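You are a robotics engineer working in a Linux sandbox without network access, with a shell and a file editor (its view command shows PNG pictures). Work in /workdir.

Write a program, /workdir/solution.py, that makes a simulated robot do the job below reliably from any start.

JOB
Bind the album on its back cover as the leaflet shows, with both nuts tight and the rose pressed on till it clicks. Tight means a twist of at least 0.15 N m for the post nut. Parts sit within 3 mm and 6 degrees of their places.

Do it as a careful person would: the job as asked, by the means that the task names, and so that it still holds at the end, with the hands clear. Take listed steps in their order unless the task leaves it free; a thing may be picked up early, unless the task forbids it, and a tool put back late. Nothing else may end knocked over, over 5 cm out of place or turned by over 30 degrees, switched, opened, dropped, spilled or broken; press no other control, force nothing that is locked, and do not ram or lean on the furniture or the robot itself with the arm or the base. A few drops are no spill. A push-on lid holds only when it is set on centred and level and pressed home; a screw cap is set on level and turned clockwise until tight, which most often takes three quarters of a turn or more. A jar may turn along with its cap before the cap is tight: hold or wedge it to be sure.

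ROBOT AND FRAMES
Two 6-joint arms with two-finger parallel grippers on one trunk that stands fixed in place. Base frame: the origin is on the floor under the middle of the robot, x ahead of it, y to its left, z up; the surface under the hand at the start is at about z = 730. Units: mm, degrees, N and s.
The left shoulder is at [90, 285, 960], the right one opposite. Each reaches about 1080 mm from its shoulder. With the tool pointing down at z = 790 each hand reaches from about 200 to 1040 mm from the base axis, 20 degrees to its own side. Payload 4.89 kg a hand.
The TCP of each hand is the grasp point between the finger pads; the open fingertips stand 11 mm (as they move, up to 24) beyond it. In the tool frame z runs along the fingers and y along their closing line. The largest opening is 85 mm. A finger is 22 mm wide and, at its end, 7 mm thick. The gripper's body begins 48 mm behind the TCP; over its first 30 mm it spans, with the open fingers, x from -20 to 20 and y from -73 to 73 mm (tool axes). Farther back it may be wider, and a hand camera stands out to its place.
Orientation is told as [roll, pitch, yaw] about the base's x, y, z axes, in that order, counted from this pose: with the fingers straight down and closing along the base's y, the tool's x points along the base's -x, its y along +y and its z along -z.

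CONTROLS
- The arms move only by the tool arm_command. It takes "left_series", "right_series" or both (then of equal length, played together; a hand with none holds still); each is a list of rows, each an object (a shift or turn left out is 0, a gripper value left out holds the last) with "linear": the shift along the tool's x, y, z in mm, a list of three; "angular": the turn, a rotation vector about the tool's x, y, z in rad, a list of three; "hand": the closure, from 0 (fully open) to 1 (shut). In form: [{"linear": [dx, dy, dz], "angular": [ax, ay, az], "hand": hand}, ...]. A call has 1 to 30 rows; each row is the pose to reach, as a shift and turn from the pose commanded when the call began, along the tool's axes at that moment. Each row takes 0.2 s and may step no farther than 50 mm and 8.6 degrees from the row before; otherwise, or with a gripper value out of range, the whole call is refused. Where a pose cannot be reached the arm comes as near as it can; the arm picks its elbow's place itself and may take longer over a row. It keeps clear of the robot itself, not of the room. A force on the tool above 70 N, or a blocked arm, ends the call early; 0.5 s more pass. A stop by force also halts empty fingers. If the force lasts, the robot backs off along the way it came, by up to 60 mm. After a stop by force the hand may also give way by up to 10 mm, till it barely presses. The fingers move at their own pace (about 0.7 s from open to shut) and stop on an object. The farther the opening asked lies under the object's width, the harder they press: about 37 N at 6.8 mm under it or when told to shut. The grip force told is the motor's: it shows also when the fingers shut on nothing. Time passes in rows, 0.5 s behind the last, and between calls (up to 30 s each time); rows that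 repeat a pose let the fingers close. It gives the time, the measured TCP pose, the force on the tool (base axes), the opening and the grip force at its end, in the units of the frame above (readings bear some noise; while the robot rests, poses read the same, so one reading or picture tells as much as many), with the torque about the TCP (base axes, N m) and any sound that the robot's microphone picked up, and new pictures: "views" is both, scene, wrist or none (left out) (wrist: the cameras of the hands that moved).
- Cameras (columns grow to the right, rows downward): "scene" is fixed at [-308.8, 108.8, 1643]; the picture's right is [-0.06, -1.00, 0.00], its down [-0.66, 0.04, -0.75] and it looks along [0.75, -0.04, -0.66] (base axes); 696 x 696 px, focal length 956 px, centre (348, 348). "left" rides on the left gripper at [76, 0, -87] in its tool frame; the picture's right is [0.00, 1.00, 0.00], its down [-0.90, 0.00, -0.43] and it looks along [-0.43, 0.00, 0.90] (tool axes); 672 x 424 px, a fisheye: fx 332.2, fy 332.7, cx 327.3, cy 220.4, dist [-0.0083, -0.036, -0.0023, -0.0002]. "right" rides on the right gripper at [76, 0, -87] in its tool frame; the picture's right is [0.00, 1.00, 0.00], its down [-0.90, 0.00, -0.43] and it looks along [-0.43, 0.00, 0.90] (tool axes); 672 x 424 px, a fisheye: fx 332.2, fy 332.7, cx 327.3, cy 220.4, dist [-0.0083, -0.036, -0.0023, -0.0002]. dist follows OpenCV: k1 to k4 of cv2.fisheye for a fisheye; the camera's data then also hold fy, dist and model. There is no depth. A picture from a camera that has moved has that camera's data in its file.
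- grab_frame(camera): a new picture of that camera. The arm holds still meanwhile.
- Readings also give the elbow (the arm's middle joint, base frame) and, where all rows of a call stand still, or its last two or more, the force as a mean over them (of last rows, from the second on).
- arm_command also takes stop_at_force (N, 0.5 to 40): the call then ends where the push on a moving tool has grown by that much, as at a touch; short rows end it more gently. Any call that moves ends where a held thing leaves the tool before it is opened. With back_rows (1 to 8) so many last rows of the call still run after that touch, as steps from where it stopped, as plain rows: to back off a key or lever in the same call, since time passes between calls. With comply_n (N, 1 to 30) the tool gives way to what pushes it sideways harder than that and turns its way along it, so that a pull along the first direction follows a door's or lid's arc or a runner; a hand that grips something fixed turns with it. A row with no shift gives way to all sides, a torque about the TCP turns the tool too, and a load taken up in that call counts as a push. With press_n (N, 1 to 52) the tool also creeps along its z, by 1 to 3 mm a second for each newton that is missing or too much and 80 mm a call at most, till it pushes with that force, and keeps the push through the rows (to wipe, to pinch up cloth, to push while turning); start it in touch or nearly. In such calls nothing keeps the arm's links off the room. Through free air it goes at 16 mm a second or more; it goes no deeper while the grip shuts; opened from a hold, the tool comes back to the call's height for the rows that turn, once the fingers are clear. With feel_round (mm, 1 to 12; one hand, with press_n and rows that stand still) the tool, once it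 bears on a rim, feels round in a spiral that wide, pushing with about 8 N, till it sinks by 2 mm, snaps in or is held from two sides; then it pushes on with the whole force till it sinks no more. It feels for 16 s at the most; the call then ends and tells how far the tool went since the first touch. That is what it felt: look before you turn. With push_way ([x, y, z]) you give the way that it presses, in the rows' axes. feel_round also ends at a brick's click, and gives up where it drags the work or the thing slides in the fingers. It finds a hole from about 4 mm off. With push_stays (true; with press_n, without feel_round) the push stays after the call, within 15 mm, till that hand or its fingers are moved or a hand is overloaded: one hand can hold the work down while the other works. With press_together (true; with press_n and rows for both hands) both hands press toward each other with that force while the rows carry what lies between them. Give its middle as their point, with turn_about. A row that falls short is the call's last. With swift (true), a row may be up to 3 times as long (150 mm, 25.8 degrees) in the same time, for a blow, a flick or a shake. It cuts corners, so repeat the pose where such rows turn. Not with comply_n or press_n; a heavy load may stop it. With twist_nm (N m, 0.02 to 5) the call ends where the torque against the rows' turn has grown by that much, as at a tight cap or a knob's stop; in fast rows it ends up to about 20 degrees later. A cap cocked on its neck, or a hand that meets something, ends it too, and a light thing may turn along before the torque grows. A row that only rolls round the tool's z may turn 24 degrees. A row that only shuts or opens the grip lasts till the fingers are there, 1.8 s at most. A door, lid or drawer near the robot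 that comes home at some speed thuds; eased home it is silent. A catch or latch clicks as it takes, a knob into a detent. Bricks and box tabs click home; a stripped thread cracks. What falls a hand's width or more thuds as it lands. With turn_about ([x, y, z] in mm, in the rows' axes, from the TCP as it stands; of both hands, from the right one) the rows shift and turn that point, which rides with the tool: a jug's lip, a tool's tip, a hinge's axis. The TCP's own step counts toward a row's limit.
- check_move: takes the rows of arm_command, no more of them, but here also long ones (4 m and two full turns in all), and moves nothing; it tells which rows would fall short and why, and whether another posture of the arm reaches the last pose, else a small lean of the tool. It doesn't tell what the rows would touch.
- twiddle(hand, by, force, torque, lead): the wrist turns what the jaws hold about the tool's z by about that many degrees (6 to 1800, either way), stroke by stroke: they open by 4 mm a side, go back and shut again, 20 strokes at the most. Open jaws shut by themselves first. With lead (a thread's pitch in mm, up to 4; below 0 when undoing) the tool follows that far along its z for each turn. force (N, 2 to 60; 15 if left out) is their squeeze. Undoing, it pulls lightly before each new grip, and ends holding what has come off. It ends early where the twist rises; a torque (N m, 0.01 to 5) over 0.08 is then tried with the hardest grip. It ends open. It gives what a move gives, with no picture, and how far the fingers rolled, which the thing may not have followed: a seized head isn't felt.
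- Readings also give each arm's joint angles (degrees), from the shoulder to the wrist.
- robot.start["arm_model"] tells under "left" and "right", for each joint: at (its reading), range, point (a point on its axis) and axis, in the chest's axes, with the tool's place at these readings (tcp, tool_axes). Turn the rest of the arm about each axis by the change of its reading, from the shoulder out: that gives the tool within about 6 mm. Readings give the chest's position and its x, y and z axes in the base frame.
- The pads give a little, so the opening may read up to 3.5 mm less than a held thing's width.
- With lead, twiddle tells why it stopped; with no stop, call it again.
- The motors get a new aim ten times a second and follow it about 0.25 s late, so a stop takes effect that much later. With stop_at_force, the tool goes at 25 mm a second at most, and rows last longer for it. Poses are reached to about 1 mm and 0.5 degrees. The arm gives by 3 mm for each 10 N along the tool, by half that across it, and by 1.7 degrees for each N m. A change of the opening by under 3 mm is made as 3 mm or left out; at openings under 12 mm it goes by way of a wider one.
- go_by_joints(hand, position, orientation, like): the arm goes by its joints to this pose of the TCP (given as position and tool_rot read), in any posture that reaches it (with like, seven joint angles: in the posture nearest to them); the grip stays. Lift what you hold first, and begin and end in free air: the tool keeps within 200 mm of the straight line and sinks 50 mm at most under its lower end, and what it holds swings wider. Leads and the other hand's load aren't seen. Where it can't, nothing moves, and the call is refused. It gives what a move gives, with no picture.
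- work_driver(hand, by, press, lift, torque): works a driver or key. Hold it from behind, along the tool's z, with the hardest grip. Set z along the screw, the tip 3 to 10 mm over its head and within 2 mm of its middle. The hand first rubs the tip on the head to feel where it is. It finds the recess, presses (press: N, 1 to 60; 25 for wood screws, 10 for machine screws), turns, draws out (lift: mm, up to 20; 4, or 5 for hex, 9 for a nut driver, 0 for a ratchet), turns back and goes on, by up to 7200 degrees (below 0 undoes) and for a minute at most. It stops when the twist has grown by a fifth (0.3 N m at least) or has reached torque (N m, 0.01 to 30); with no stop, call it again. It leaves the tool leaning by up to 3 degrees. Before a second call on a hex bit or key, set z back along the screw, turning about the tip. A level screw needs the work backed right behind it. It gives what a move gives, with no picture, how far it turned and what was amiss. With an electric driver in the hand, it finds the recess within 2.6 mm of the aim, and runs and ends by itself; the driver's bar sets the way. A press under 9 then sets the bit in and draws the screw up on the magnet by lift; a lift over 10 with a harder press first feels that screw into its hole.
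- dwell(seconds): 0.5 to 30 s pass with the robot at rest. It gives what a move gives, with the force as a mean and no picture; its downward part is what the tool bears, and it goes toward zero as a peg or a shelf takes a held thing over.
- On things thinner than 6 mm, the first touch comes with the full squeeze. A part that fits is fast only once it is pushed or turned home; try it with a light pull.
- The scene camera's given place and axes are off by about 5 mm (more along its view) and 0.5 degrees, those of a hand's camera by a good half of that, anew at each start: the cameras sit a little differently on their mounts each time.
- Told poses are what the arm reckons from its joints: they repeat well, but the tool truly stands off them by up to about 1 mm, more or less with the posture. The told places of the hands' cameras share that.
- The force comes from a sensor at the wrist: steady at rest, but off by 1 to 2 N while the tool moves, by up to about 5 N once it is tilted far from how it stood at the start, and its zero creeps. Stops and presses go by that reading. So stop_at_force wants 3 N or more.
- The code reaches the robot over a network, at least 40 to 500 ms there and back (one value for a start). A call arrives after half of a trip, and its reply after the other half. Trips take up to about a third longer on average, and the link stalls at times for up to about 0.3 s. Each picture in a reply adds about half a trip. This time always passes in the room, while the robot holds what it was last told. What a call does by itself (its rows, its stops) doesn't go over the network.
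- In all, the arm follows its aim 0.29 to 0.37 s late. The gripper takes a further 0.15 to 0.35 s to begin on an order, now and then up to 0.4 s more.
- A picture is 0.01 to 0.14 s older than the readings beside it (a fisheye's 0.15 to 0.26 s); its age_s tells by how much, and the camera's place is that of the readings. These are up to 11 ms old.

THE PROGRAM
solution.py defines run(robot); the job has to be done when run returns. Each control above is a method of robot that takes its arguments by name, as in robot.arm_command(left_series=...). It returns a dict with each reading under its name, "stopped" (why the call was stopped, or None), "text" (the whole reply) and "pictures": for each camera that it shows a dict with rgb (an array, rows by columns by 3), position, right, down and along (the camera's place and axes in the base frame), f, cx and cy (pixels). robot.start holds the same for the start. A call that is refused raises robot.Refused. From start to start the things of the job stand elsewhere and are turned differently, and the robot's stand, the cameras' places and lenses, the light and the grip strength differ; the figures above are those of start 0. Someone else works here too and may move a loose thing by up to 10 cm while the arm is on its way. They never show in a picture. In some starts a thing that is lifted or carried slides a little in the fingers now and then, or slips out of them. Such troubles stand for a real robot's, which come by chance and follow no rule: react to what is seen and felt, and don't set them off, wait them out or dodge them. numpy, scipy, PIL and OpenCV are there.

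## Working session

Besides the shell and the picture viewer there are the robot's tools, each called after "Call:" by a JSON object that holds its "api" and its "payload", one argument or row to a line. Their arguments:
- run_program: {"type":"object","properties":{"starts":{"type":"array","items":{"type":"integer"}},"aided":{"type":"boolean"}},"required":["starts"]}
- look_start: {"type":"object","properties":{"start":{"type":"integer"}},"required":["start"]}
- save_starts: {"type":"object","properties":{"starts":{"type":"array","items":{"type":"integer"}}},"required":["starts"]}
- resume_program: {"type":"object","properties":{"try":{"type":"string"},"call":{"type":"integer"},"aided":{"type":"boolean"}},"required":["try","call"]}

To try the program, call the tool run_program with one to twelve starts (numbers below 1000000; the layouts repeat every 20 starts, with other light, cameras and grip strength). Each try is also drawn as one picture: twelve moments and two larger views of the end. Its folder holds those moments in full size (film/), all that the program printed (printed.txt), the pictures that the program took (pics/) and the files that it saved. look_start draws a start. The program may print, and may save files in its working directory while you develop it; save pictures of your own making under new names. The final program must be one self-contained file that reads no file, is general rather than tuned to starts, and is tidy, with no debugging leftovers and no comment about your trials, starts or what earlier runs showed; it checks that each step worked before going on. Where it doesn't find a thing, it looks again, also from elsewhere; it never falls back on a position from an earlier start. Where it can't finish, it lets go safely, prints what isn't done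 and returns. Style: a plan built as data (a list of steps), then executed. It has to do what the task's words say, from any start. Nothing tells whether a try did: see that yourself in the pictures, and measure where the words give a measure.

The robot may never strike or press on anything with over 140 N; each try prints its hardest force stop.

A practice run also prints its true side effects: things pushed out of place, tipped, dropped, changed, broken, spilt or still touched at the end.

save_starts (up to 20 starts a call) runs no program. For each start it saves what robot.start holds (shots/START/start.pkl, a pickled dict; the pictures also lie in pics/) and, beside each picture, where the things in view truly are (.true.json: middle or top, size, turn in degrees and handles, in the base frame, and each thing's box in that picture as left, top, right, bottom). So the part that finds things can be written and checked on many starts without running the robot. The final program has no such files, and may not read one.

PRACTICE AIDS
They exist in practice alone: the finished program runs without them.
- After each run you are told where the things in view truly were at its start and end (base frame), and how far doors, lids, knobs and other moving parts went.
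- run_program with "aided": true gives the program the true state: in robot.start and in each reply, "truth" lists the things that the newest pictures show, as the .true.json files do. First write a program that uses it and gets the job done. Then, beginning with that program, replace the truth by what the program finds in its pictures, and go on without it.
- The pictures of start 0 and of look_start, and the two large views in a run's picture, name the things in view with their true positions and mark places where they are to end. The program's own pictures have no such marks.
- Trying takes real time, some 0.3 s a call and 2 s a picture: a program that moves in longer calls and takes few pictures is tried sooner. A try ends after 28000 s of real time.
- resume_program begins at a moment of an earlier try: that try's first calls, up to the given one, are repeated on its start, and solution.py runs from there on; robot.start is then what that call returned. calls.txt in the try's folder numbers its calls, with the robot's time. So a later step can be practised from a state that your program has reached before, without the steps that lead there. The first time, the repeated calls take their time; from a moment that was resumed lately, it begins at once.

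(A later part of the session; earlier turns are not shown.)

```bash
cd /workdir && cat src/c_vision.py
```

```text
# ---------------------------------------------------------------- seeing

WHITE = 242     # a pixel this bright in all colours is over-exposed


def told_pose(picture):
    axes = np.column_stack([picture["right"], picture["down"], picture["along"]])
    return frame(picture["position"], Rotation.from_matrix(axes).as_rotvec(degrees=True))


def finger_hulls(width):
    """Corner points, in the tool's frame, of convex bodies that enclose the fingers."""
    pad = width / 2
    tip = np.sqrt(57.2 ** 2 - (pad - 6) ** 2) - 33
    bodies = [[(12, pad - 0.5, pad + 9, tip + 1), (14, pad - 0.5, pad + 19, tip - 40)],
              [(20, pad - 2, pad + 32, tip - 36), (20, min(pad, 10), 73, -70)]]
    return [np.array([(x, side * y, z) for half, inner, outer, z in body
                      for x in (-half, half) for y in (inner, outer)])
            for body in bodies for side in (-1, 1)]


class View:
    """A picture, the pose of its camera and a mask of where it shows the room."""

    def __init__(self, picture, tool=None, mount=None, width=None):
        self.picture, self.tool = picture, tool
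        self.rgb = picture["rgb"].astype(np.float32)
        self.pose = told_pose(picture) if tool is None else tool @ mount
        self.clear = np.zeros(self.rgb.shape[:2], np.uint8)
        self.clear[3:-3, 3:-3] = 1
        if tool is not None:
            rows, columns = np.indices(self.clear.shape)
            self.clear[np.hypot(columns - picture["cx"], rows - picture["cy"]) > 0.96 * picture["f"]] = 0
            for hull in finger_hulls(width):
                corners = self.project(apply(tool, hull)).round().astype(np.int32)
                cv2.fillConvexPoly(self.clear, cv2.convexHull(corners), 0)

    def project(self, points, pose=None):
        pose, lens = self.pose if pose is None else pose, self.picture
        local = (points - pose[:3, 3]) @ pose[:3, :3]
        if lens.get("model") == "fisheye":
            radius = np.maximum(norm(local[..., :2], axis=-1), 1e-9)
            angle = np.arctan2(radius, local[..., 2])
            scale = angle * np.polyval([*lens["dist"][::-1], 1], np.minimum(angle, 1.2) ** 2) / radius
        else:
            scale = 1 / np.maximum(local[..., 2], 1)
        focal = lens["f"], lens.get("fy", lens["f"])
        return local[..., :2] * scale[..., None] * focal + (lens["cx"], lens["cy"])

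    def spot(self, pixel, height):
        """Roughly where a hand camera's ray through a pixel comes down to this height."""
        x, y = np.degrees((pixel - (self.picture["cx"], self.picture["cy"])) / self.picture["f"])
        ray = (self.pose @ frame(turn=(-y, x, 0)))[:3, 2]
        return self.pose[:3, 3] + ray * (height - self.pose[2, 3]) / min(ray[2], -0.01)

    def colours(self, pixels):
        return cv2.remap(self.rgb, pixels.astype(np.float32), None, cv2.INTER_CUBIC)

    def shows(self, pixels):
        spot = np.clip(pixels.round(), 0, np.array(self.clear.shape[::-1]) - 1).astype(int)
        return self.clear[spot[..., 1], spot[..., 0]] > 0


def slopes(views, plane, half, cell):
    """The colour gradient, as x + iy, on a grid in a plane; steep views count the most."""
    steps = [np.arange(-int(h / cell), int(h / cell) + 1) * cell for h in half]
    x, y = np.meshgrid(*steps)
    points = apply(plane, np.dstack([x, y, 0 * x]))
    total, weights = 0, 1e-9
    for view in views:
        pixels = view.project(points)
        image = cv2.GaussianBlur(view.colours(pixels), (0, 0), 0.7)
        steepness = np.maximum(unit(view.pose[:3, 3] - points) @ plane[:3, 2], 0)
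        weight = (ndimage.binary_erosion(view.shows(pixels), iterations=2) * steepness ** 12)[..., None]
        total = total + weight * (np.gradient(image, axis=1) + 1j * np.gradient(image, axis=0))
        weights = weights + weight
    return total / weights


def search(shape, views, plane, reach, turns, count):
    """The poses in a plane, within reach of its origin, where an outline matches best."""
    size = norm(shape.points[:, :2], axis=1).max()
    cell = 1 + size / 45
    gradient = slopes(views, plane, np.add(reach, size + 3 * cell), cell)
    rows, columns = gradient.shape[:2]
    padded = fft.next_fast_len(rows), fft.next_fast_len(columns)
    mixes, mix_of = np.unique(shape.mixes, axis=0, return_inverse=True)
    fields = np.moveaxis(gradient @ mixes.T, 2, 0)
    spectra = fft.fft2((-fields / (abs(fields) + 6)).astype(np.complex64), padded)
    best, best_turn = np.zeros((rows, columns)), np.zeros((rows, columns))
    for turn in np.arange(*turns, np.degrees(2 * cell / size)):
        turned = level((0, 0, 0), turn)
        spots = (apply(turned, shape.points) / cell).round().astype(int)
        stencil = np.zeros(spectra.shape, np.complex64)
        np.add.at(stencil, (mix_of.ravel(), spots[:, 1], spots[:, 0]),
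                  apply(turned, shape.normals) @ (1, 1j, 0))
        score = fft.ifft2((spectra * fft.fft2(stencil).conj()).sum(0)).real[:rows, :columns]
        best_turn[score > best] = turn
        best = np.maximum(best, score)
    y, x = (np.indices(best.shape) - np.array([rows // 2, columns // 2])[:, None, None]) * cell
    best[(abs(x) > reach[0]) | (abs(y) > reach[1])] = 0
    peaks = (best == ndimage.maximum_filter(best, 7)) & (best > 0.12 * len(shape.points))
    ranked = sorted(zip(-best[peaks], x[peaks], y[peaks], best_turn[peaks]))
    return [plane @ level((px, py, 0), turn) for _, px, py, turn in ranked[:count]]


Edges = namedtuple("Edges", "pixels normals weights brighter shown")


def find_edges(shape, view, pose, reach):
    """Looks across each sample of an outline for its edge, up to reach pixels away."""
    pixels = view.project(apply(pose, shape.points))
    along = unit(view.project(apply(pose, shape.points + 0.1 * np.cross(UP, shape.normals))) - pixels)
    outward = view.project(apply(pose, shape.points + 0.1 * shape.normals)) - pixels
    normals = unit(outward - along * (outward * along).sum(1, keepdims=True))
    offsets = np.arange(-reach - 1.5, reach + 1.6, 0.5)
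    across = pixels[:, None] + normals[:, None] * offsets[:, None]
    colours = sum(view.colours(across + side * along[:, None]) for side in (-1, 0, 1)) / 3
    drops = (colours[:, :-4] + colours[:, 1:-3] - colours[:, 3:-1] - colours[:, 4:]) / 3
    fall = (drops * shape.mixes[:, None]).sum(2)
    before, here, after = fall[:, :-2], fall[:, 1:-1], fall[:, 2:]
    offsets = offsets[3:-3]
    strength = here * (here >= before) * (here > after) * view.shows(across[:, 3:-3])
    best = np.arange(len(pixels)), np.argmax(strength * np.exp(-0.5 * (offsets / reach) ** 2), 1)
    bend = np.minimum((before - 2 * here + after)[best], -1e-6)
    offset = offsets[best[1]] + np.clip(0.25 * (before - after)[best] / bend, -0.5, 0.5)
    shown = view.shows(pixels) & ~(shape.faint & (colours.min((1, 2)) > WHITE))
    return Edges(pixels + normals * offset[:, None], normals,
                 shown * np.clip((strength[best] - 3) / 10, 0, 1),
                 np.tanh(drops[:, 1:-1][best].mean(1) / 20), shown)


def misfit(edges, pixels, glare):
    """How far, in pixels, the edges lie from the outline; glare widens what is bright."""
    return ((pixels - edges.pixels) * edges.normals).sum(1) + glare * edges.brighter


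def adjust(residuals, values, slack, weights, tolerance):
    """Robust least squares; slack is the spread expected of each value."""
    for _ in range(4):
        errors = residuals(values)
        slope = np.array([(residuals(values + step) - errors) * 1e3
                          for step in 1e-3 * np.eye(len(values))])
        trusted = slope * 5 * weights / (1 + (errors / tolerance) ** 2) ** 2
        values = values - np.linalg.solve(trusted @ slope.T + np.diag(slack ** -2.0),
                                          trusted @ errors + values / slack ** 2)
    return values


Sighting = namedtuple("Sighting", "pose support")


def support_of(shape, edges, errors):
    """The share of an outline that the pictures bear out; a missing side counts heavily."""
    shown = np.array([e.shown for e in edges])
    borne = (np.array([e.weights for e in edges]) > 0.1) & (abs(errors).reshape(shown.shape) < 1.1)
    if shown.any(0).mean() < 0.4:
        return 0.0
    seen, hits = (np.bincount(shape.groups, mask.sum(0)) for mask in (shown, borne))
    return min(hits.sum() / seen.sum(), 0.45 + min(hits[seen > 15] / seen[seen > 15], default=1))


def fit(shape, views, guess, lift, lean, reaches=(8, 4, 2, 2)):
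    """Fits an outline's pose to the pictures; its height and tilt may be off by lift and lean."""
    values = np.zeros(7)
    for reach in reaches:
        edges = [find_edges(shape, view, guess @ frame(values[:3], values[3:6]), reach)
                 for view in views]

        def residuals(v):
            points = apply(guess @ frame(v[:3], v[3:6]), shape.points)
            return np.concatenate([misfit(e, view.project(points), v[6])
                                   for e, view in zip(edges, views)])

        weights = np.concatenate([e.weights for e in edges]) * (2 / reach) ** 2
        values = adjust(residuals, values, np.array([9, 9, lift, lean, lean, 5, 0.1]), weights, reach / 2)
    return Sighting(guess @ frame(values[:3], values[3:6]), support_of(shape, edges, residuals(values)))


def sheet_at(pose, views):
    """The name of the sheet that has the colour seen at this pose; None if it is all white."""
    paper = [(x, y, 0) for x in range(-37, 14, 2) for y in range(-44, 45, 2) if np.hypot(x - 2, y) > 15]
    spine = [(x, y, 0) for x in (-50, -47) for y in range(-42, 43, 6)]
    shades = []
    for view in views:
        spots, eye = np.array(paper), apply(inv(pose), view.pose[:3, 3])
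        spots = spots[norm((spots + (eye - spots) * 9 / eye[2])[:, :2] - (2, 0), axis=1) > 15]
        seen, cream = (view.colours(pixels[None])[0][view.shows(pixels)].clip(1)
                       for pixels in (view.project(apply(pose, spots)), view.project(apply(pose, spine))))
        if len(cream):
            shades += list(seen[seen.min(1) < WHITE] / np.median(cream, 0))
    if len(shades) < 8:
        return None
    shade = np.median(shades / np.max(shades, 1, keepdims=True), 0)
    return min(SHADES, key=lambda name: norm((shade - SHADES[name]) * (1, 2, 1)))


def recognise(kind, views, plane, reach, count, turns=None, sure=0.75):
    """Sightings of a kind of part in or near a plane, the surest first."""
    found = []
    for guess in search(kind.outline, views, plane, reach, turns or (0, kind.repeat), count):
        points = apply(guess, kind.outline.points)
        near = sorted((v for v in views if v.shows(v.project(points)).mean() > 0.4),
                      key=lambda v: unit(guess[:3, 3] - v.pose[:3, 3]) @ guess[:3, 2])[:2]
        if not near:
            continue
        lean = 1 if kind.small else 10
        best = max((fit(kind.outline, near, guess @ frame(turn=turn), 3, lean, (5, 3, 2, 2))
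                    for turn in ((0, 0, 0),) + kind.guises), key=lambda sighting: sighting.support)
        if kind.outline is NUT and fit(NUT_UNDERSIDE, near, guess, 3, lean).support > best.support + 0.1:
            continue
        name = sheet_at(best.pose, near) if kind.name in SHADES and best.support > sure else kind.name
        if best.support > sure and name in (kind.name, None):
            found.append(best if name else best._replace(support=sure))
    return sorted(found, key=lambda sighting: -sighting.support)


Blob = namedtuple("Blob", "rim spot size")


def blobs(view, height):
    """The small things below a hand camera that are more yellow than what they lie on."""
    _, green, blue = np.moveaxis(cv2.GaussianBlur(view.rgb, (0, 0), 0.7), 2, 0)
    yellow = (100 + 200 * (green - blue) / (green + blue + 20)).clip(0, 200).astype(np.uint8)
    mask = (yellow > cv2.medianBlur(yellow, 121) + 20) * view.clear
    mask = cv2.morphologyEx(mask, cv2.MORPH_CLOSE, np.ones((3, 3)))
    found = []
    for rim in cv2.findContours(mask, cv2.RETR_LIST, cv2.CHAIN_APPROX_SIMPLE)[0]:
        middle, sides, _ = cv2.minAreaRect(rim)
        spot = view.spot(np.array(middle), height)
        ray = view.pose[:3, 3] - spot
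        short, long = np.sort(sides) * norm(ray) / view.picture["f"]
        if unit(ray)[2] > 0.65 and short > 7 and 17 < long < 48 and cv2.contourArea(rim, True) < 0:
            found.append(Blob(rim[:, 0], spot, long))
    return found


def fit_body(kind, views, spot):
    """The pose in which a round body near a spot has the silhouettes seen, or None."""
    ways = np.array([way[:2] for _, way, _ in arc((0, 0, 0), 1, None)]).T
    seen = [(view, (blob.rim @ ways).max(0)) for view in views for blob in blobs(view, spot[2])
            if norm(blob.spot - spot) < 14]
    if len(seen) < 3:
        return None

    def attempt(way, tilt):
        def pose_of(v):
            return level(spot + v[:3], way + v[3]) @ frame(turn=(0, tilt, 0))

        def residuals(v):
            points = apply(pose_of(v), kind.body.points)
            return np.concatenate([(view.project(points) @ ways).max(0) + v[4] - extent
                                   for view, extent in seen])

        values = np.zeros(5)
        for tolerance in (20, 3):
            values = adjust(residuals, values, np.array([9, 9, 9, 5, 0.05]), 1, tolerance)
        return np.sqrt(np.mean(residuals(values).clip(-5, 5) ** 2)), pose_of(values)

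    error, pose = min((attempt(way, tilt) for way in range(0, 360, 60) for tilt in kind.body.tilts),
                      key=lambda result: result[0])
    return pose if error < 2.4 else None


def back_cover_in(view, near):
    """The back cover's pose as a single picture tells it."""
    guesses = search(BACK_COVER, [view], near, (45, 45), (-12, 13), 3)
    best = max((fit(BACK_COVER, [view], guess, 3, 1, (4, 3, 2)) for guess in guesses),
               key=lambda sighting: sighting.support, default=Sighting(None, 0))
    if best.support < 0.6:
        raise Trouble("the back cover is not under the hand")
    return best.pose


def calibrate(views, mount, album):
    """Fits a hand camera's mount and the back cover's pose to views from several sides."""
    edges = [find_edges(BACK_COVER, view, back_cover_in(view, album), 2) for view in views]

    def residuals(v):
        points = apply(album @ level((*v[6:8], 0), v[8]), BACK_COVER.points)
        camera = mount @ frame(v[:3], v[3:6])
        return np.concatenate([misfit(e, view.project(points, view.tool @ camera), v[9])
                               for e, view in zip(edges, views)])

    values, slack = np.zeros(10), np.array([3, 3, 3, 1, 1, 1, 10, 10, 5, 0.3])
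    for tolerance in (30, 3, 1):
        values = adjust(residuals, values, slack, np.concatenate([e.weights for e in edges]), tolerance)
    if support_of(BACK_COVER, edges, residuals(values)) < 0.75:
        raise Trouble("the views of the back cover do not agree")
    return mount @ frame(values[:3], values[3:6]), album @ level((*values[6:8], 0), values[8])
```

```bash
cd /workdir && cat src/d_arm.py
```

```text
# ---------------------------------------------------------------- the arms

OPENING = 85.0      # of the fully open gripper
TIP = 24.0          # how far the nearly shut fingertips stand beyond the TCP
FINGER = 11.0       # half of a finger's width
NEAREST = 330.0     # from an arm's base axis, where the hand stays well clear of the robot
GIVE = 0.3          # mm by which the arm gives to each newton along the tool
ROWS = 22           # a call's rows; together they turn less than half a turn


class Arm:
    """One arm: its reach, its moves and its hand camera."""

    def __init__(self, robot, side):
        self.robot, self.side, self.reply = robot, side, robot.start
        model = robot.start["arm_model"][side]
        point, axis = np.array(model["point"]), np.array(model["axis"])
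        self.base = point[0] + robot.start["chest position"]
        self.offset = (point[5] - point[0]) @ axis[1]
        self.span = sum(norm(np.cross(point[b] - point[a], axis[1])) for a, b in ((1, 3), (3, 4)))
        self.knuckle = abs((point[6] - point[5]) @ axis[5])
        self.neck = abs((model["tcp"] - point[5]) @ axis[6])
        self.mount = inv(self.pose) @ told_pose(robot.start["pictures"][side])
        self.album = None   # the back cover's pose as this arm measures it
        self.heard = ""     # the sounds picked up during its moves

    def reading(self, name):
        return np.array(self.reply[f"{self.side}_{name}"], float)

    @property
    def pose(self):
        turn = Rotation.from_euler("xyz", self.reading("tool_rot"), degrees=True)
        return frame(self.reading("position"), turn.as_rotvec(degrees=True)) @ FINGERS_DOWN

    def wrist(self, position, along):
        """How far the arm is stretched, and the tool's pose with the last joint at zero."""
        centre = position - self.neck * along - self.base
        heading = np.arctan2(centre[1], centre[0])
        heading -= np.arcsin(np.clip(self.offset / norm(centre[:2]), -1, 1))
        across = np.array([-np.sin(heading), np.cos(heading), 0])
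        outward = unit(np.cross(along, across))
        pose = frame(position)
        pose[:3, :3] = np.column_stack([-outward, np.cross(outward, along), along])
        return norm(centre - self.offset * across - self.knuckle * outward), pose

    def posture(self, pose):
        """The reach to spare and the last joint's angle with the tool at this pose."""
        stretch, untwisted = self.wrist(pose[:3, 3], pose[:3, 2])
        return self.span - stretch, yaw_of(inv(untwisted) @ pose)

    def reaches(self, pose, spare=10):
        reach, twist = self.posture(pose)
        return reach > spare and abs(twist) < 174 - spare / 2

    def radius(self, pose):
        return norm(pose[:2, 3] - self.base[:2])

    def within_reach(self, pose):
        """The pose, shifted toward or away from the arm's base until it is easy to reach."""
        outward = np.append(unit(pose[:2, 3] - self.base[:2]), 0)
        pose = frame(outward * max(0, NEAREST - self.radius(pose))) @ pose
        while self.posture(pose)[0] < 20:
            pose = frame(-5 * outward) @ pose
        return pose

    def way(self, start, goal, pace):
        """Poses from start to goal that skirt the arm's base and keep the wrist in range."""
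        twists = self.posture(start)[1], self.posture(goal)[1]
        nearest = min(NEAREST, self.radius(start), self.radius(goal))

        def between(share):
            mix = (1 - share) * start + share * goal
            out = mix[:2, 3] - self.base[:2]
            mix[:2, 3] += unit(out) * max(0, nearest - norm(out))
            twist = (1 - share) * twists[0] + share * twists[1]
            return self.wrist(mix[:3, 3], unit(mix[:3, 2]))[1] @ frame(turn=(0, 0, twist))

        count = 1
        while True:
            poses = [between(k / count) for k in range(count + 1)]
            steps = [inv(a) @ b for a, b in zip(poses, poses[1:])]
            excess = max(max(norm(s[:3, 3]) / pace, norm(turn_of(s)) / 7.5) for s in steps)
            if excess <= 1:
                return poses[1:]
            count = int(count * excess) + 1

    def series(self, poses, **extra):
        rows, last = [], np.zeros(3)
        for step in inv(self.pose) @ np.array(poses):
            turn = turn_of(step)
            long_way = turn * (1 - 360 / max(norm(turn), 1e-9))
            last = turn if norm(turn - last) <= norm(long_way - last) else long_way
            rows.append({"linear": step[:3, 3].tolist(), "angular": np.radians(last).tolist(), **extra})
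        return {f"{self.side}_series": rows}

    def command(self, poses, width, **options):
        extra = {} if width is None else {"hand": 1 - width / OPENING}
        self.reply = self.robot.arm_command(**self.series(poses, **extra), **options)
        self.heard += str(self.reply.get("heard", ""))

    def route(self, goals, pace):
        legs = zip((self.pose,) + goals, goals)
        return [pose for start, goal in legs for pose in self.way(start, goal, pace)]

    def can_go(self, *goals):
        """Whether the robot itself finds the way through these poses free."""
        poses = self.route(goals, 45)
        poses = poses[::-(1 + len(poses) // 30)][::-1]
        return "fall short" not in self.robot.check_move(**self.series(poses))["text"]

    def move(self, *goals, pace=45, width=None, **options):
        """Moves through the poses, by pace mm a row; tells why it was stopped, if it was."""
        poses = self.route(goals, pace)
        for first in range(0, len(poses), ROWS):
            self.command(poses[first:first + ROWS], width, **options)
            if self.reply["stopped"]:
                break
        return self.reply["stopped"]

    def go(self, *goals, **options):
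        """A move that has to arrive."""
        for way in goals, goals[-1:]:
            stopped = self.move(*way, **options)
            if stopped:
                raise Trouble(stopped)
            off = norm(self.pose[:3, 3] - goals[-1][:3, 3])
            if not 3 < off < 15:
                break
        if off > 5:
            raise Trouble(f"the {self.side} hand fell short")

    def stay(self, rows=1, width=None, **options):
        self.command([self.pose] * rows, width, **options)

    def press(self, force, **options):
        """Pushes down with this force for a moment, then eases off."""
        self.stay(rows=10, press_n=force, **options)
        for _ in range(3):
            push = self.reading("wrist_force")[2]
            if push > 4:
                self.move(raised(self.pose, push * GIVE))

    def load(self):
        """The downward force on the resting tool."""
        self.stay(rows=6)
        return -self.reading("wrist_force")[2]

    def look(self):
        self.stay(views="wrist")
        return View(self.reply["pictures"][self.side], self.pose, self.mount, self.reading("width"))
```

```bash
cd /workdir && sed -n 1,420p src/e_job.py
```

```text
# ---------------------------------------------------------------- the job

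@dataclass(eq=False)
class Part:
    kind: Kind
    pose: np.ndarray
    strayed: bool = False   # it has fallen or been moved, and may lie in the way
    blocked: tuple = ()     # the spots where the fingers could not get down beside it


# hold is the part's pose in the tool's frame; direct tells whether it can go straight to its seat.
Grasp = namedtuple("Grasp", "arm hold width direct")

ALBUM_HALF = (77, 57)   # with its corner holders
ROOM = 9.0              # by how much the fingers open wider than what they take
LEANS = (0, 8, -8, 16, -16, 24, 32, 40, 48)
HAND = np.array([*product((-40, 100), (-40, 40), (-70,)), *product((-50, 50), (-60, 60), (-120, -200))])
SHAFTS = np.array([post + share * POST_HEIGHT * UP for post in POSTS for share in np.linspace(0, 1, 7)])
ATTEMPTS = 6


def gap(points, pose, half):
    """The distance, seen from above, from each point to a box; negative inside it."""
    out = abs(apply(inv(level(pose[:3, 3], yaw_of(pose))), points)[..., :2]) - half
    return norm(np.maximum(out, 0), axis=-1) + np.minimum(out.max(-1), 0)


def fingertips(tool, width):
    return apply(tool, [(x, side * (width / 2 + y), TIP)
                        for x in (-FINGER, 0, FINGER) for y in (0, 8) for side in (-1, 1)])


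def backed_off(tool, distance):
    return tool @ frame((0, 0, -distance))


def is_gripping(grasp):
    return abs(grasp.arm.reading("width") - grasp.width + 1.5) < 5


def seats_for(kind, seat):
    """The poses in which a part sits rightly on its seat."""
    return [seat @ level((0, 0, 0), turn) for turn in range(0, 360, max(kind.repeat, 15))]


class Job:
    def __init__(self, robot):
        self.robot = robot
        self.arms = [Arm(robot, side) for side in ("right", "left")]
        self.arm = None     # the arm at work; the other one is parked
        self.album = None   # the back cover's pose
        self.stack = 1.0    # the height at which the next part comes to lie
        self.top = None     # the step that laid the stack's newest layer
        self.loose = []     # the parts that lie about
        self.wanted = [KINDS[step.part] for step in PLAN if step.part]
        self.held = None    # the part in the hand and its grasp
        self.grasp = None
        self.lost = None    # a part that has left the hand, at the pose where it did so
        self.nutted = []    # the spots of the posts that have their nut

    # ------------------------------------------------------------ getting about

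    def aloft(self, tool):
        """The tool's pose, raised until the fingers and their load clear the posts."""
        lowest = fingertips(tool, 30)[:, 2].min() - (5 if self.held else 0)
        return raised(tool, max(0, self.album[2, 3] + POST_HEIGHT + 10 - lowest))

    def travel(self, goal, **options):
        self.arm.go(self.aloft(self.arm.pose), self.aloft(goal), goal, **options)

    def park(self, arm):
        high = arm.within_reach(level(arm.base * (1, 1.1, 0) + (400, 0, MAT_TOP + 260), 0) @ FINGERS_DOWN)
        if apart(arm.pose, high) > 5:
            arm.go(raised(arm.pose, max(0, MAT_TOP + 120 - arm.pose[2, 3])), high)

    def use(self, arm):
        """Makes this the arm at work, with the other one out of its way."""
        if arm is not self.arm:
            for other in self.arms:
                if other is not arm:
                    self.park(other)
            self.arm = arm
        if arm.album is None:
            self.measure_album()
        self.album = arm.album

    def look_from(self, x, y, height, turn=0):
        """A picture with the hand over this spot of the album's frame, or as near as it gets."""
        for extra in (0, 30, -30):
            pose = self.arm.within_reach(self.album @ level((x, y, height), turn + extra) @ FINGERS_DOWN)
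            if self.arm.reaches(pose):
                break
        self.travel(pose, width=OPENING)
        return self.arm.look()

    # ------------------------------------------------------------ finding things

    def overviews(self):
        """Pictures of the table: those at hand first, then new ones from elsewhere."""
        pictures = self.robot.start["pictures"]
        yield View(pictures["scene"])
        for arm in self.arms:
            yield View(pictures[arm.side])
        for arm in self.arms:
            self.park(arm)
        yield View(self.robot.grab_frame(camera="scene")["pictures"]["scene"])
        for arm in self.arms:
            yield arm.look()
            arm.go(frame((100, -0.8 * arm.base[1], 0)) @ arm.pose)
            yield arm.look()
            self.park(arm)

    def find_album(self):
        for view in self.overviews():
            for guess in search(HOLDERS, [view], frame((650, 0, MAT_TOP + 3)), (450, 900), (0, 180), 6):
                holders = fit(HOLDERS, [view], guess, 1, 0.1, (4, 3, 2))
                covers = [fit(BACK_COVER, [view], holders.pose @ level((0, 0, 0), turn), 1, 0.1, (3, 2))
                          for turn in (0, 180)]
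                cover = max(covers, key=lambda sighting: sighting.support)
                if (holders.support > 0.6 and cover.support > 0.8
                        and sheet_at(cover.pose, [view]) == "back cover"):
                    return level(cover.pose[:3, 3], yaw_of(cover.pose))
        raise Trouble("the back cover is nowhere to be seen")

    def feel_height(self, spot, lowest, press=0):
        """Lowers the fingertips onto a spot of the album, maybe presses it, and tells its height."""
        arm = self.arm
        goal = min((self.album @ level((*spot, lowest + TIP), turn) @ FINGERS_DOWN for turn in (90, -90)),
                   key=lambda pose: abs(arm.posture(pose)[1]))
        arm.go(self.aloft(arm.pose))
        arm.go(self.aloft(goal), width=14)
        if not arm.move(goal, pace=4, stop_at_force=5):
            raise Trouble("the fingers met nothing on the album")
        if press:
            arm.press(press)
        height = arm.pose[2, 3] - TIP - self.album[2, 3]
        arm.go(self.aloft(goal))
        return height

    def measure_album(self):
        """Has the arm at work measure the back cover, and its own camera against it."""
        arm = self.arm
        view = self.look_from(0, 0, 160)
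        seen = back_cover_in(view, self.album)
        self.album = level((*seen[:2, 3], self.album[2, 3]), yaw_of(seen))
        self.album = raised(self.album, self.feel_height((5, 0), -12))
        spots = ((0, -40, 96, 0), (0, 40, 96, 0), (*SPINE, 96, -90), (*SPINE, 96, 90), (0, 0, 96, 180))
        views = [view] + [self.look_from(*spot) for spot in spots]
        arm.mount, arm.album = calibrate(views, arm.mount, self.album)

    def is_new(self, kind, pose):
        """Whether a sighting is neither a known part, nor a piece of one, nor a part in place."""
        sheets = [part.pose for part in self.loose if part.kind.name in SHADES]
        if kind.name in SHADES:
            likenesses = sheets
        elif kind.outline is SPACER:
            likenesses = [part.pose for part in self.known(kind)]
            likenesses += [sheet @ frame((*SPINE, 0)) for sheet in sheets + [self.album]]
        else:
            likenesses = [part.pose for part in self.loose]
            likenesses += [self.album @ frame((*spot, 0)) for spot in self.nutted]
        return all(apart(pose, likeness) > 10 for likeness in likenesses)

    def lying(self, kind, spot, height=0.0):
        """The plane of a part that lies at a spot, so high over the mat."""
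        return level((*spot[:2, 3], self.album[2, 3] - COVER_DEPTH + kind.depth + height), yaw_of(self.album))

    def note(self, kind, views, plane, reach):
        """Adds the parts of a kind that lie in a plane to the known ones; tells the new ones."""
        new = []
        for sighting in recognise(kind, views, plane, reach, 2 * self.wanted.count(kind) + 8):
            if len(self.known(kind)) < self.wanted.count(kind) and self.is_new(kind, sighting.pose):
                new.append(Part(kind, sighting.pose))
                self.loose.append(new[-1])
        return new

    def look_around(self, pose):
        """Sets of pictures of a place: first from above, then from all sides as well."""
        x, y, _ = (inv(self.album) @ pose)[:3, 3]
        views = []
        for stands in ((0, -110), (0, 40)), ((90, 70), (180, 70), (270, 70)):
            views += [self.look_from(x - back * sine(turn + 90), np.clip(y - back * sine(turn), -200, 100),
                                     170, turn) for turn, back in stands]
            yield views

    def spot(self, part, views):
        """Finds a part again near its last pose; it may lie or lean on other things."""
        kind = part.kind
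        planes = [self.lying(kind, part.pose, height) for height in (0, 11, self.stack + 3, POST_HEIGHT + 3)]
        if not kind.small:
            planes += [self.lying(kind, part.pose, height) @ level((0, 0, 0), way) @ frame(turn=(0, tilt, 0))
                       for height, tilt in ((15, 20), (40, 20), (35, 45)) for way in range(0, 360, 45)]
        for plane in planes:
            for found in self.note(kind, views, plane, (130, 130)):
                found.strayed = True
                return found
        return None

    def look_for(self, part):
        """Looks for a part around its last pose; tells what was found, and the pictures."""
        for views in self.look_around(part.pose):
            found = self.spot(part, views)
            if found:
                break
        return found, views

    def known(self, kind):
        return [part for part in self.loose if part.kind is kind]

    def survey(self, rows=(-30,), height=200):
        """Looks the whole mat over and notes where the loose parts are."""
        views = [self.look_from(x, y, height) for y in rows for x in (390, 220, 50, -120, -290)]
        self.loose = []
        for kind in KINDS.values():
            if kind in self.wanted:
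                self.note(kind, views, self.lying(kind, self.album @ frame((*MAT[0], 0))), MAT[1] + 100)
        return views

    def get_ready(self, step):
        self.album = self.find_album()
        ends = [self.album @ frame((x, 0, 0)) for x in (-300, 0, 300)]
        for arm in sorted(self.arms, key=lambda arm: -max(map(arm.radius, ends))):
            if arm.posture(raised(self.album, TIP) @ FINGERS_DOWN)[0] > 40:
                self.use(arm)
        if self.arm is None:
            raise Trouble("the back cover is out of reach")
        self.survey()

    # ------------------------------------------------------------ taking things

    def crowding(self, points, but):
        """The least distance from each point to the album and to the other loose parts."""
        boxes = [(part.pose, part.kind.half) for part in self.loose if part is not but]
        return np.min([gap(points, *box) for box in boxes + [(self.album, ALBUM_HALF)]], 0)

    def headroom(self, points):
        """The least height of some points over the mat or, beside it, over the table."""
        local = apply(inv(self.album), points)
        beside = gap(local, frame((*MAT[0], 0)), MAT[1]) > 1
        return (local[:, 2] + COVER_DEPTH + MAT_DEPTH * beside).min()

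    def clears_album(self, tool, width):
        """Whether fingers that take this width keep off the posts, and the hand off the album."""
        x, y, z = apply(inv(tool) @ self.album, SHAFTS).T
        beside = abs(y) - (width + ROOM) / 2 > np.interp(z, (-50, -20, TIP), (54, 29, 13))
        if not np.all(beside | (z > TIP) | (abs(x) > np.interp(z, (-16, -8), (24, 17)))):
            return False
        points = apply(tool, HAND)
        low = points[points[:, 2] < self.album[2, 3] + POST_HEIGHT + 3]
        return not len(low) or gap(low, self.album, ALBUM_HALF).min() > 5

    def can_approach(self, tool):
        arm = self.arm
        return arm.can_go(self.aloft(arm.pose), self.aloft(backed_off(tool, 70)), backed_off(tool, -3))

    def grasps(self, part, seat):
        """The ways to take a part that are within reach, each with its cost, the best first."""
        kind, options = part.kind, []
        arms = [arm for arm in self.arms if arm.album is not None]
        shifts, rolls = ((0, 12, -12, 24, -24, 36, -36), (0, 10, -10, 14, -14)) if kind.outline is SPACER else ([0], [0])
        for arm, turn, shift, roll, lean in product(arms, kind.widths, shifts, rolls, LEANS):
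            spot = np.add(kind.grip, (0, shift + kind.waist * abs(sine(turn)), 0))
            low_corner = frame((12.5 * sine(lean), 0, -FINGER * abs(sine(lean))), (0, lean, 0))
            hold = inv(level(spot, turn) @ FINGERS_DOWN @ frame(turn=(roll, 0, 0)) @ low_corner
                       @ frame((0, 0, -TIP)))
            tool = part.pose @ inv(hold)
            if not (arm.reaches(tool) and arm.reaches(raised(tool, 80))
                    and self.clears_album(tool, kind.widths[turn])):
                continue
            direct = (turn in kind.fitting and lean == shift == roll == 0
                      and any(arm.reaches(pose @ inv(hold), 20) for pose in seats_for(kind, seat)))
            tips = fingertips(tool, kind.widths[turn] + ROOM)
            room = self.crowding(tips, part).min()
            camera_out = apply(inv(self.album) @ tool, (100, 0, -87))[1] - 180
            cost = (40 * (not direct) + abs(lean) + (lean < 0) * 6 + abs(shift) / 4
                    + 2 * abs(roll) + 6 * max(0, -self.headroom(tips))
                    + 25 * np.clip(3 - room, 0, 6) + max(0, camera_out) + 4 * (arm is not self.arm)
                    + max(0, 40 - arm.posture(tool)[0]) / 4 + abs(arm.posture(tool)[1]) / 100
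                    + max(0, NEAREST - 30 - arm.radius(tool @ frame((0, 0, -150)))))
            if kind.name in SHADES:
                cost += min(abs(turn), 10)
            for spot in part.blocked:
                cost += 2 * max(0, 15 - norm(tips - spot, axis=1).min())
            options.append((cost, Grasp(arm, hold, kind.widths[turn], direct)))
        return sorted(options, key=lambda option: option[0])

    def find(self, kind):
        """Makes sure that a loose part of this kind is known and lies the right way up."""
        views = []
        if self.lost:
            lost, self.lost = self.lost, None
            found, views = self.look_for(lost)
            if found and kind.small:
                self.loose.remove(found)
                self.stand_up(kind, found.pose[:3, 3])
        for rows, height in ((), 0), ((-30,), 200), ((-150, 70), 150):
            if rows and not self.known(kind):
                views = self.survey(rows, height)
            if kind.small and not self.known(kind):
                self.recover(kind, views)
        if not self.known(kind):
            raise Trouble(f"no loose {kind.name} is to be seen")

    def choose(self, kind, seat):
        """The part of this kind to take next, one that has strayed or else the easiest, and how."""
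        parts = [part for part in self.known(kind) if part.strayed] or self.known(kind)
        options = [(cost, part, grasp) for part in parts for cost, grasp in self.grasps(part, seat)]
        for _, part, grasp in sorted(options, key=lambda option: option[0])[:80]:
            self.use(grasp.arm)
            if self.can_approach(part.pose @ inv(grasp.hold)):
                return part, grasp
        raise Trouble(f"the {kind.name} is out of reach")

    def follow(self, part, views):
        """Updates a part's pose from close pictures; tells whether it is still where it was."""
        kind = part.kind
        found = recognise(kind, views, part.pose, (12, 12), 2, kind.turns(8))
        if not found:
            self.loose.remove(part)
            self.lost = part
            return False
        part.pose = found[0].pose
        if tilt_of(part.pose) < 2.5:
            part.pose = level(part.pose[:3, 3], yaw_of(part.pose))
            above_mat = part.pose[2, 3] - self.lying(kind, part.pose)[2, 3]
            if kind.small and -2.5 < above_mat < 4.5:
                part.pose = fit(kind.outline, views[-1:], raised(part.pose, -above_mat), 0.02, 0.02).pose
        return True

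    def take(self, part, grasp):
        """Picks a part up; tells whether it was there to be taken."""
        arm = self.arm

        def tool(distance=0):
            return backed_off(part.pose @ inv(grasp.hold), distance)

        vantage = self.aloft(tool(70))
        if part.kind.small:
            vantage = min((vantage @ frame((0, side, 0)) for side in (-60, 60)),
                          key=lambda pose: abs(arm.radius(pose) - 600) + 1000 * (not arm.reaches(pose)))
        self.travel(self.aloft(vantage), width=max(grasp.width + ROOM, 60))
        far = arm.look()
        if not self.follow(part, [far]):
            return False
        arm.go(self.aloft(tool(70)), pace=20, width=grasp.width + ROOM)
        arm.go(tool(25), pace=5, stop_at_force=6)
        if not self.follow(part, [far, arm.look()]):
            return False
        arm.move(tool(), pace=5, stop_at_force=6)
        short = arm.pose[2, 3] - tool()[2, 3]
        if short > 3:
            part.blocked += tuple(fingertips(tool(), grasp.width + ROOM))
        if short > 6.5:
            raise Trouble(f"the fingers met something over the {part.kind.name}")
        self.lift(part, grasp.width, grasp.direct and short < 3)
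        self.check_hold()
        return True

    def lift(self, part, width, direct):
        """Shuts the fingers on a part and raises it over the posts."""
        arm = self.arm
        arm.stay(width=0)
        self.grasp = Grasp(arm, inv(arm.pose) @ part.pose, width, direct)
        if not is_gripping(self.grasp):
            raise Trouble(f"the fingers missed the {part.kind.name}")
        self.held, self.loose = part, [other for other in self.loose if other is not part]
        arm.go(raised(arm.pose, 8), self.aloft(arm.pose), pace=20)

    def check_hold(self):
        """Sees how the held part sits in the fingers, where it may have slid or tipped."""
        kind, view = self.held.kind, self.arm.look()
        if not is_gripping(self.grasp):
            raise Trouble(f"the {kind.name} has left the hand")
        lean = 0.3 if kind.small else 10
        best = fit(kind.outline, [view], self.held_pose(), 3, lean)
        for tip in (0, 10, -10, 20, -20):
            if best.support > (0.6 if tip else 0.85):
                break
            plane = view.tool @ frame((0, 0, 20), (0, tip, 0)) @ frame((0, 0, -20)) @ self.grasp.hold
            for guess in search(kind.outline, [view], plane, (14, 14), kind.turns(20), 2):
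                other = fit(kind.outline, [view], guess, 3, lean)
                best = other if other.support > best.support + (0.25 if tip else 0.05) else best
        if best.support < 0.35:
            raise Trouble(f"the {kind.name} is not seen in the hand")
        risen = best.pose[2, 3] - self.held_pose()[2, 3]
        if kind.small and (abs(risen) < 1.8 or best.support < 0.8):
            best = fit(kind.outline, [view], raised(best.pose, -risen), 0.05, lean)
        self.grasp = self.grasp._replace(hold=inv(view.tool) @ best.pose)

    def carrying(self, pose):
        """The tool's pose that brings the held part to this pose."""
        return pose @ inv(self.grasp.hold)

    def held_pose(self):
        return self.arm.pose @ self.grasp.hold

    def release(self):
        self.held = None
        self.arm.stay(width=self.grasp.width + ROOM)

    def withdraw(self):
        self.arm.move(self.aloft(backed_off(self.arm.pose, 15)), pace=20)

    def free_places(self, part):
        """Poses on the mat where the part would lie clear of everything, the nearest first."""
        kind, here = part.kind, inv(self.album) @ part.pose
        spans = [np.linspace(-half, half, int(half / 8) + 2) for half in np.maximum(kind.half, 28)]
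        body = np.array([(x, y, 0) for x, y in product(*spans)])
        spots = np.array([(x, y, kind.depth - COVER_DEPTH) for x, y in product(
            *(np.arange(middle - half, middle + half, 15) for middle, half in zip(*MAT)))])
        places = []
        for turn in range(-180, 180, 20):
            yaw = yaw_of(here) + turn
            points = spots[:, None] + apply(level((0, 0, 0), yaw), body)
            on_mat = gap(points, frame((*MAT[0], 0)), MAT[1]).max(1) < 0
            room = self.crowding(apply(self.album, points), part).min(1)
            places += [(norm(spot - here[:3, 3]) + abs(turn) / 2, self.album @ level(spot, yaw))
                       for spot in spots[on_mat & (room > 8)]]
        return [pose for _, pose in sorted(places, key=lambda place: place[0])]
```

```bash
cd /workdir && sed -n '421,$p' src/e_job.py
```

```text
    def set_down(self):
        """Lays the held part on a free spot where the arm can take it from straight above."""
        arm, kind = self.arm, self.held.kind
        for place in self.free_places(self.held):
            tool = self.carrying(place)
            again = [place @ level(np.add(kind.grip, TIP * UP), turn) @ FINGERS_DOWN
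                     for turn in kind.fitting[:2] if turn in kind.widths]
            if (arm.radius(place) > NEAREST and arm.reaches(tool) and arm.reaches(self.aloft(tool))
                    and any(arm.reaches(pose, 35) and self.clears_album(pose, 50) for pose in again)
                    and arm.can_go(self.aloft(arm.pose), self.aloft(tool), tool)):
                self.travel(raised(tool, 12), pace=25)
                arm.move(raised(tool, -0.5), pace=3, stop_at_force=5)
                self.loose.append(Part(kind, self.held_pose()))
                self.release()
                return self.withdraw()
        raise Trouble(f"there is no room to set the {kind.name} down")

    def examine(self, kind, spot):
        """The pose of a small part near a spot, seen from all sides, or None."""
        x, y, _ = apply(inv(self.album), spot)
        views = [self.look_from(x - back * sine(turn + 90), y - back * sine(turn), 96, turn)
                 for turn, back in ((0, -70), (0, 25), (90, 25), (180, 25), (270, 25))]
        for upright in recognise(kind, views[1:], frame(spot), (10, 10), 2, sure=0.8):
            return upright.pose
        return fit_body(kind, views, spot)

    def take_by_the_belt(self, kind, pose):
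        """Takes an overturned part across its rim, with its top toward the camera's side."""
        arm, top, middle = self.arm, pose[:3, 2], apply(pose, kind.body.belt)
        flat = tilt_of(pose) > 150
        turns = ANY_TURN if flat else [np.degrees(np.arctan2(-top[1], -top[0]))]
        bite = frame((7, 0, TIP - 2) if flat else (-3, 0, TIP - 3.5))
        for lean, turn in product((-30, -20, -10, 0, 10), turns):
            tool = level(middle, turn) @ FINGERS_DOWN @ frame(turn=(0, lean, 0)) @ inv(bite)
            room = self.crowding(fingertips(tool, kind.widths[0] + ROOM), None).min()
            if (room > -8 and arm.reaches(tool) and self.clears_album(tool, kind.widths[0])
                    and self.can_approach(tool)):
                self.travel(self.aloft(backed_off(tool, 70)), width=kind.widths[0] + ROOM + 3)
                arm.go(backed_off(tool, 25), pace=20)
                arm.move(tool, pace=4, stop_at_force=6)
                return self.lift(Part(kind, pose), kind.widths[0], False)
        raise Trouble(f"the overturned {kind.name} is out of reach")

    def tip_upward(self):
        """Lays the held part down from a hand that leans far over, a quarter turn more upright."""
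        arm, kind = self.arm, self.held.kind
        lean = min(58, tilt_of(FINGERS_DOWN @ self.grasp.hold))
        bite = frame(apply(self.grasp.hold, kind.body.belt))
        for x, y, turn in product((-200, 200), (-30, -90, 30), (0, 30, -30, 60, -60)):
            middle = apply(self.album, (x, y, 3))
            outward = unit(np.append(middle[:2] - arm.base[:2], 0))
            tool = (level(middle, turn + np.degrees(np.arctan2(-outward[1], -outward[0]))) @ FINGERS_DOWN
                    @ frame(turn=(0, lean, 0)) @ inv(bite))
            if (self.crowding(fingertips(tool, 40), None).min() > 25 and self.clears_album(tool, 40)
                    and arm.can_go(self.aloft(arm.pose), raised(tool, 120), tool)):
                arm.go(self.aloft(arm.pose), raised(tool, 120), raised(tool, 20), pace=25)
                arm.move(tool, pace=2, stop_at_force=5)
                self.release()
                arm.go(raised(backed_off(arm.pose, 20), 10), raised(tool, 120), pace=15)
                return middle
        raise Trouble(f"there is no room to turn the {kind.name} over")

    def stand_up(self, kind, spot):
        """Turns a small part over until it is upright; tells whether there is one at this spot."""
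        for _ in range(ATTEMPTS):
            pose = self.examine(kind, spot)
            if pose is None:
                return False
            if tilt_of(pose) < 30:
                self.loose.append(Part(kind, pose))
                return True
            self.take_by_the_belt(kind, pose)
            spot = self.tip_upward()
        raise Trouble(f"the {kind.name} does not stay upright")

    def recover(self, kind, views):
        """Finds a small part that has rolled over and stands it up again."""
        def oddness(blob):
            return abs(blob.size / kind.half[0] - 2.1)

        mat, tried = self.album @ frame((*MAT[0], 0)), []
        seen = [blob for view in views for blob in blobs(view, self.album[2, 3] + 5) if oddness(blob) < 0.6]
        for _, spot, _ in sorted(seen, key=oddness):
            if (gap(spot, mat, MAT[1]) > 70 or self.crowding(spot, None) < -4
                    or any(norm(spot - old) < 12 for old in tried)):
                continue
            if self.stand_up(kind, spot):
                return
            tried.append(spot)

    def fetch(self, kind, seat):
        """Gets a part into the hand, held so that it can be put on its seat (album's frame)."""
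        for _ in range(5):
            self.find(kind)
            if self.take(*self.choose(kind, self.album @ seat)):
                if self.grasp.direct and tilt_of(FINGERS_DOWN @ self.grasp.hold) < 6:
                    return
                self.set_down()
        raise Trouble(f"the {kind.name} could not be taken")

    # ------------------------------------------------------------ the steps

    def bring(self, step, height):
        """Carries a step's part to a pose so high over its seat; tells the seat."""
        kind = KINDS[step.part]
        place = frame((*step.spot, self.stack + kind.depth))
        self.fetch(kind, place)
        seat = min(seats_for(kind, self.album @ place),
                   key=lambda pose: abs(self.arm.posture(self.carrying(pose))[1]))
        self.travel(self.carrying(raised(seat, height)), pace=30)
        return seat

    def line_up(self, goal):
        """Brings the held part down onto a pose in short hops, until it is exactly over it."""
        self.check_hold()
        marks = self.held.kind.outline.points
        for _ in range(4):
            self.arm.go(self.carrying(raised(goal, 4)), self.carrying(goal), pace=2.5)
            if norm((apply(self.held_pose(), marks) - apply(goal, marks))[:, :2], axis=1).mean() < 0.35:
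                return

    def top_layer(self):
        """The pose of the stack's newest layer, to which its holes give some play."""
        kind, (x, y) = KINDS[self.top.part], self.top.spot
        views = [self.look_from(x + ahead, y, self.stack + 95) for ahead in (25, 80)]
        seat = self.album @ frame((x, y, self.stack))
        for sighting in recognise(kind, views, seat, (12, 12), 2, (-4, 5), sure=0.42):
            return sighting.pose
        raise Trouble(f"the {kind.name} is not seen on the stack")

    def start_afresh(self, why):
        """Gives up a fit: lays the part aside and finds the posts anew, in case they have shifted."""
        self.set_down()
        if self.top:
            seen = self.top_layer() @ inv(frame((*self.top.spot, 0)))
            shift = level((*seen[:2, 3], self.album[2, 3]), yaw_of(seen)) @ inv(self.album)
            for arm in self.arms:
                if arm.album is not None:
                    arm.album = shift @ arm.album
        else:
            self.arm.album = None
        self.use(self.arm)
        raise Trouble(why)

    def nudged(self, pose):
        """A pose and then others round about it, as long as the held part sits well in the fingers."""
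        for aside, way in (0, 0), (0, 0), *product((0.8, 1.7), (0, 120, 240, 60, 180, 300)):
            if tilt_of(FINGERS_DOWN @ self.grasp.hold) < 20:
                yield frame((aside * sine(way), aside * sine(way + 90), 0)) @ pose

    def enter(self, entry, depth, is_in):
        """Sets the held part over the top of its posts or stud, trying round about if need be."""
        arm = self.arm
        for aim in self.nudged(entry):
            self.line_up(raised(aim, 2))
            arm.move(self.carrying(raised(aim, -depth)), pace=2, stop_at_force=5)
            if self.held.kind.small:
                arm.press(8, comply_n=2)
            self.check_hold()
            if is_in():
                return
            arm.go(self.carrying(raised(aim, 6)), pace=4)
        self.start_afresh(f"the {self.held.kind.name} does not go on")

    def holes(self, kind, pose):
        """Where the holes of a sheet or spacer are, measured from the tops of their posts."""
        own = POSTS if kind.name in SHADES else POSTS * (0, 1, 0)
        holes = apply(inv(self.album) @ pose, own - kind.depth * UP)
        return holes[np.argsort(-holes[:, 1])] - POSTS - POST_HEIGHT * UP

    def is_threaded(self):
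        holes = self.holes(self.held.kind, self.held_pose())
        return holes[:, 2].max() < -5 and norm(holes[:, :2], axis=1).max() < 3

    def slide_down(self, seat):
        """Lowers the held part along the posts, trying round about wherever it catches."""
        left = None
        for aim in self.nudged(seat):
            if left is not None:
                self.arm.move(self.carrying(raised(aim, left + 3)))
            self.arm.move(self.carrying(raised(aim, -1)), pace=4, stop_at_force=7)
            felt = self.held_pose()[2, 3] - seat[2, 3]
            self.check_hold()
            left = self.held_pose()[2, 3] - seat[2, 3]
            if left < (4.5 if felt < 1.5 else 1.5) and self.is_threaded():
                return
        self.start_afresh(f"the {self.held.kind.name} sticks on the posts")

    def press_spine(self, kind):
        """Presses the newest layer flat between the posts; tells by how much it lies too high."""
        return self.feel_height(SPINE, self.stack - 8, press=20) - self.stack - kind.depth

    def fell_into_place(self, step):
        """Finds a lost sheet or spacer; if it dropped over the posts, pushes it home."""
        part, self.lost = self.lost, None
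        kind, (found, _) = part.kind, self.look_for(part)
        if norm(self.holes(kind, (found or part).pose)[:, :2], axis=1).max() > (3 if found else 15):
            return False
        if found:
            self.loose.remove(found)
        seat = self.album @ frame((*step.spot, self.stack + kind.depth))
        left = self.press_spine(kind)
        if kind.outline is SPACER:
            if left > 3:
                self.loose.append(Part(kind, raised(seat, left), strayed=True))
            return abs(left) <= 3
        view = self.look_from(0, 0, self.stack + 130)
        if left < 3 and recognise(kind, [view], seat, (3, 3), 1, kind.turns(3)):
            return True
        self.look_for(part)
        return False

    def thread(self, step):
        """Puts a sheet or a spacer over both posts and down onto the stack."""
        kind = KINDS[step.part]
        if not (self.lost and self.fell_into_place(step)):
            seat = self.bring(step, POST_HEIGHT - self.stack + 7)
            self.enter(raised(seat, POST_HEIGHT - self.stack), 8, self.is_threaded)
            self.slide_down(seat)
            self.lost = Part(kind, seat)
            self.release()
            if abs(self.press_spine(kind)) > 2.5:
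                raise Trouble(f"the {kind.name} does not lie flat on the stack")
            self.lost = None
        self.stack += kind.depth + 0.15
        self.top = step

    def set_nut(self, step):
        """Sets a nut over the plain tip of its post, where the thread catches it."""
        seat = self.bring(step, POST_HEIGHT - self.stack + 7)
        arm, entry = self.arm, raised(seat, POST_HEIGHT - self.stack)
        weight = arm.load()

        def is_caught():
            """A nut that has not plainly sunk is tried with a light pull."""
            if self.held_pose()[2, 3] < entry[2, 3] - 2.7:
                return True
            resting = arm.pose
            arm.move(raised(resting, 3.5), pace=1)
            pull = arm.load() - weight
            arm.move(resting, pace=1)
            return pull > 1.7

        self.enter(entry, 8, is_caught)
        self.release()
        self.nutted.append(step.spot)

    def nut_height(self, step, seat):
        """How high a nut sits on its post, over its seat: seen if it can be, or else felt."""
        view = self.arm.look()
        best = max((fit(NUT, [view], raised(seat, height), 0.02, 0.02) for height in (0, 3, 6)),
                   key=lambda sighting: sighting.support)
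        ray = best.pose[:3, 3] - view.pose[:3, 3]
        share = (seat[:2, 3] - view.pose[:2, 3]) @ ray[:2] / (ray[:2] @ ray[:2])
        middle = frame(view.pose[:3, 3] + share * ray)
        if best.support > 0.6 and apart(middle, seat) < 3:
            return middle[2, 3] - seat[2, 3]
        height = self.feel_height(step.spot, self.stack - 5) - self.stack
        if height < 8:
            self.nutted.remove(step.spot)
            self.lost = Part(KINDS["nut"], seat)
            raise Trouble("the nut is not on its post")
        self.travel(view.tool, width=KINDS["nut"].widths[0] + ROOM)
        return height - KINDS["nut"].depth

    def screw_on(self, step):
        """Sets a nut on its post and runs it down until it bears on the cover with the full twist."""
        if step.spot not in self.nutted:
            self.set_nut(step)
        arm, kind = self.arm, KINDS[step.part]
        seat = self.album @ frame((*step.spot, self.stack + kind.depth))
        tool = arm.wrist(apply(seat, np.add(kind.grip, TIP * UP)), -UP)[1]
        self.travel(raised(tool, 25), width=kind.widths[0] + ROOM)
        for _ in range(8):
            arm.go(raised(tool, np.clip(self.nut_height(step, seat) - 1, 0, 7)), pace=8)
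            arm.reply = self.robot.twiddle(hand=arm.side, by=900, lead=PITCH, torque=TIGHT)
            stopped = arm.reply["stopped"]
            arm.go(raised(arm.pose, 20), raised(tool, 25), width=kind.widths[0] + ROOM)
            if stopped and "torque asked" in stopped and self.nut_height(step, seat) < 2.5:
                return
        raise Trouble("the nut does not come tight")

    def press_rose(self, step):
        """Sets the rose on its stud and presses, a little harder each time, until it clicks."""
        stud = apply(inv(self.album) @ self.top_layer(), (*step.spot, 0))
        seat = self.bring(step._replace(spot=stud[:2]), STUD_HEIGHT + 9)
        arm = self.arm
        arm.heard = ""

        def clicked():
            return "snap" in arm.heard or "click" in arm.heard

        self.enter(raised(seat, STUD_HEIGHT), 6,
                   lambda: clicked() or norm(self.held_pose()[:3, 3] - seat[:3, 3]) < 3.5)
        for force in (10, 18, 27, 37, 48):
            if not clicked():
                arm.press(force)
        if not clicked():
            raise Trouble("the rose does not click")
        self.release()

    # ------------------------------------------------------------ working through the plan

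    def free_hand(self):
        """Leaves the hand at work empty and clear of the table."""
        arm = self.arm
        if self.held and is_gripping(self.grasp):
            self.set_down()
        elif self.held:
            self.lost, self.held = Part(self.held.kind, self.held_pose()), None
        if arm and arm.reading("grip_force") > 3:
            arm.stay(width=min(OPENING, arm.reading("width") + ROOM))
        if arm and self.aloft(arm.pose)[2, 3] > arm.pose[2, 3] + 2:
            self.withdraw()

    def stand_back(self, step):
        for arm in self.arms:
            self.park(arm)

    def carry_out(self, step):
        """Does a step, trying anew after each mishap; tells whether it is done."""
        for _ in range(ATTEMPTS):
            try:
                self.free_hand()
                step.action(self, step)
            except (Trouble, self.robot.Refused) as trouble:
                print(f"{step.name}: {trouble}")
                continue
            if step.part:
                self.wanted.remove(KINDS[step.part])
            return True
        return False


Step = namedtuple("Step", "name action spot part", defaults=(None, None))

PLAN = [
    Step("find the kit", Job.get_ready),
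    Step("put on the green page", Job.thread, (0, 0), "green page"),
    Step("put on the first spacer", Job.thread, SPINE, "spacer"),
    Step("put on the yellow page", Job.thread, (0, 0), "yellow page"),
    Step("put on the second spacer", Job.thread, SPINE, "spacer"),
    Step("put on the pink page", Job.thread, (0, 0), "pink page"),
    Step("put on the third spacer", Job.thread, SPINE, "spacer"),
    Step("put on the blue page", Job.thread, (0, 0), "blue page"),
    Step("put on the fourth spacer", Job.thread, SPINE, "spacer"),
    Step("put on the front cover", Job.thread, (0, 0), "front cover"),
    Step("screw on the first nut", Job.screw_on, tuple(POSTS[0, :2]), "nut"),
    Step("screw on the second nut", Job.screw_on, tuple(POSTS[1, :2]), "nut"),
    Step("press on the rose", Job.press_rose, (46, 26), "rose"),
]
LEAVE = Step("take the hands away", Job.stand_back)


def run(robot):
    job = Job(robot)
    for index, step in enumerate(PLAN):
        if not job.carry_out(step):
            print("Not done:", "; ".join(left.name for left in PLAN[index:]))
            break
    else:
        print("The album is bound.")
    if not job.carry_out(LEAVE):
        print("Not done:", LEAVE.name)
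```

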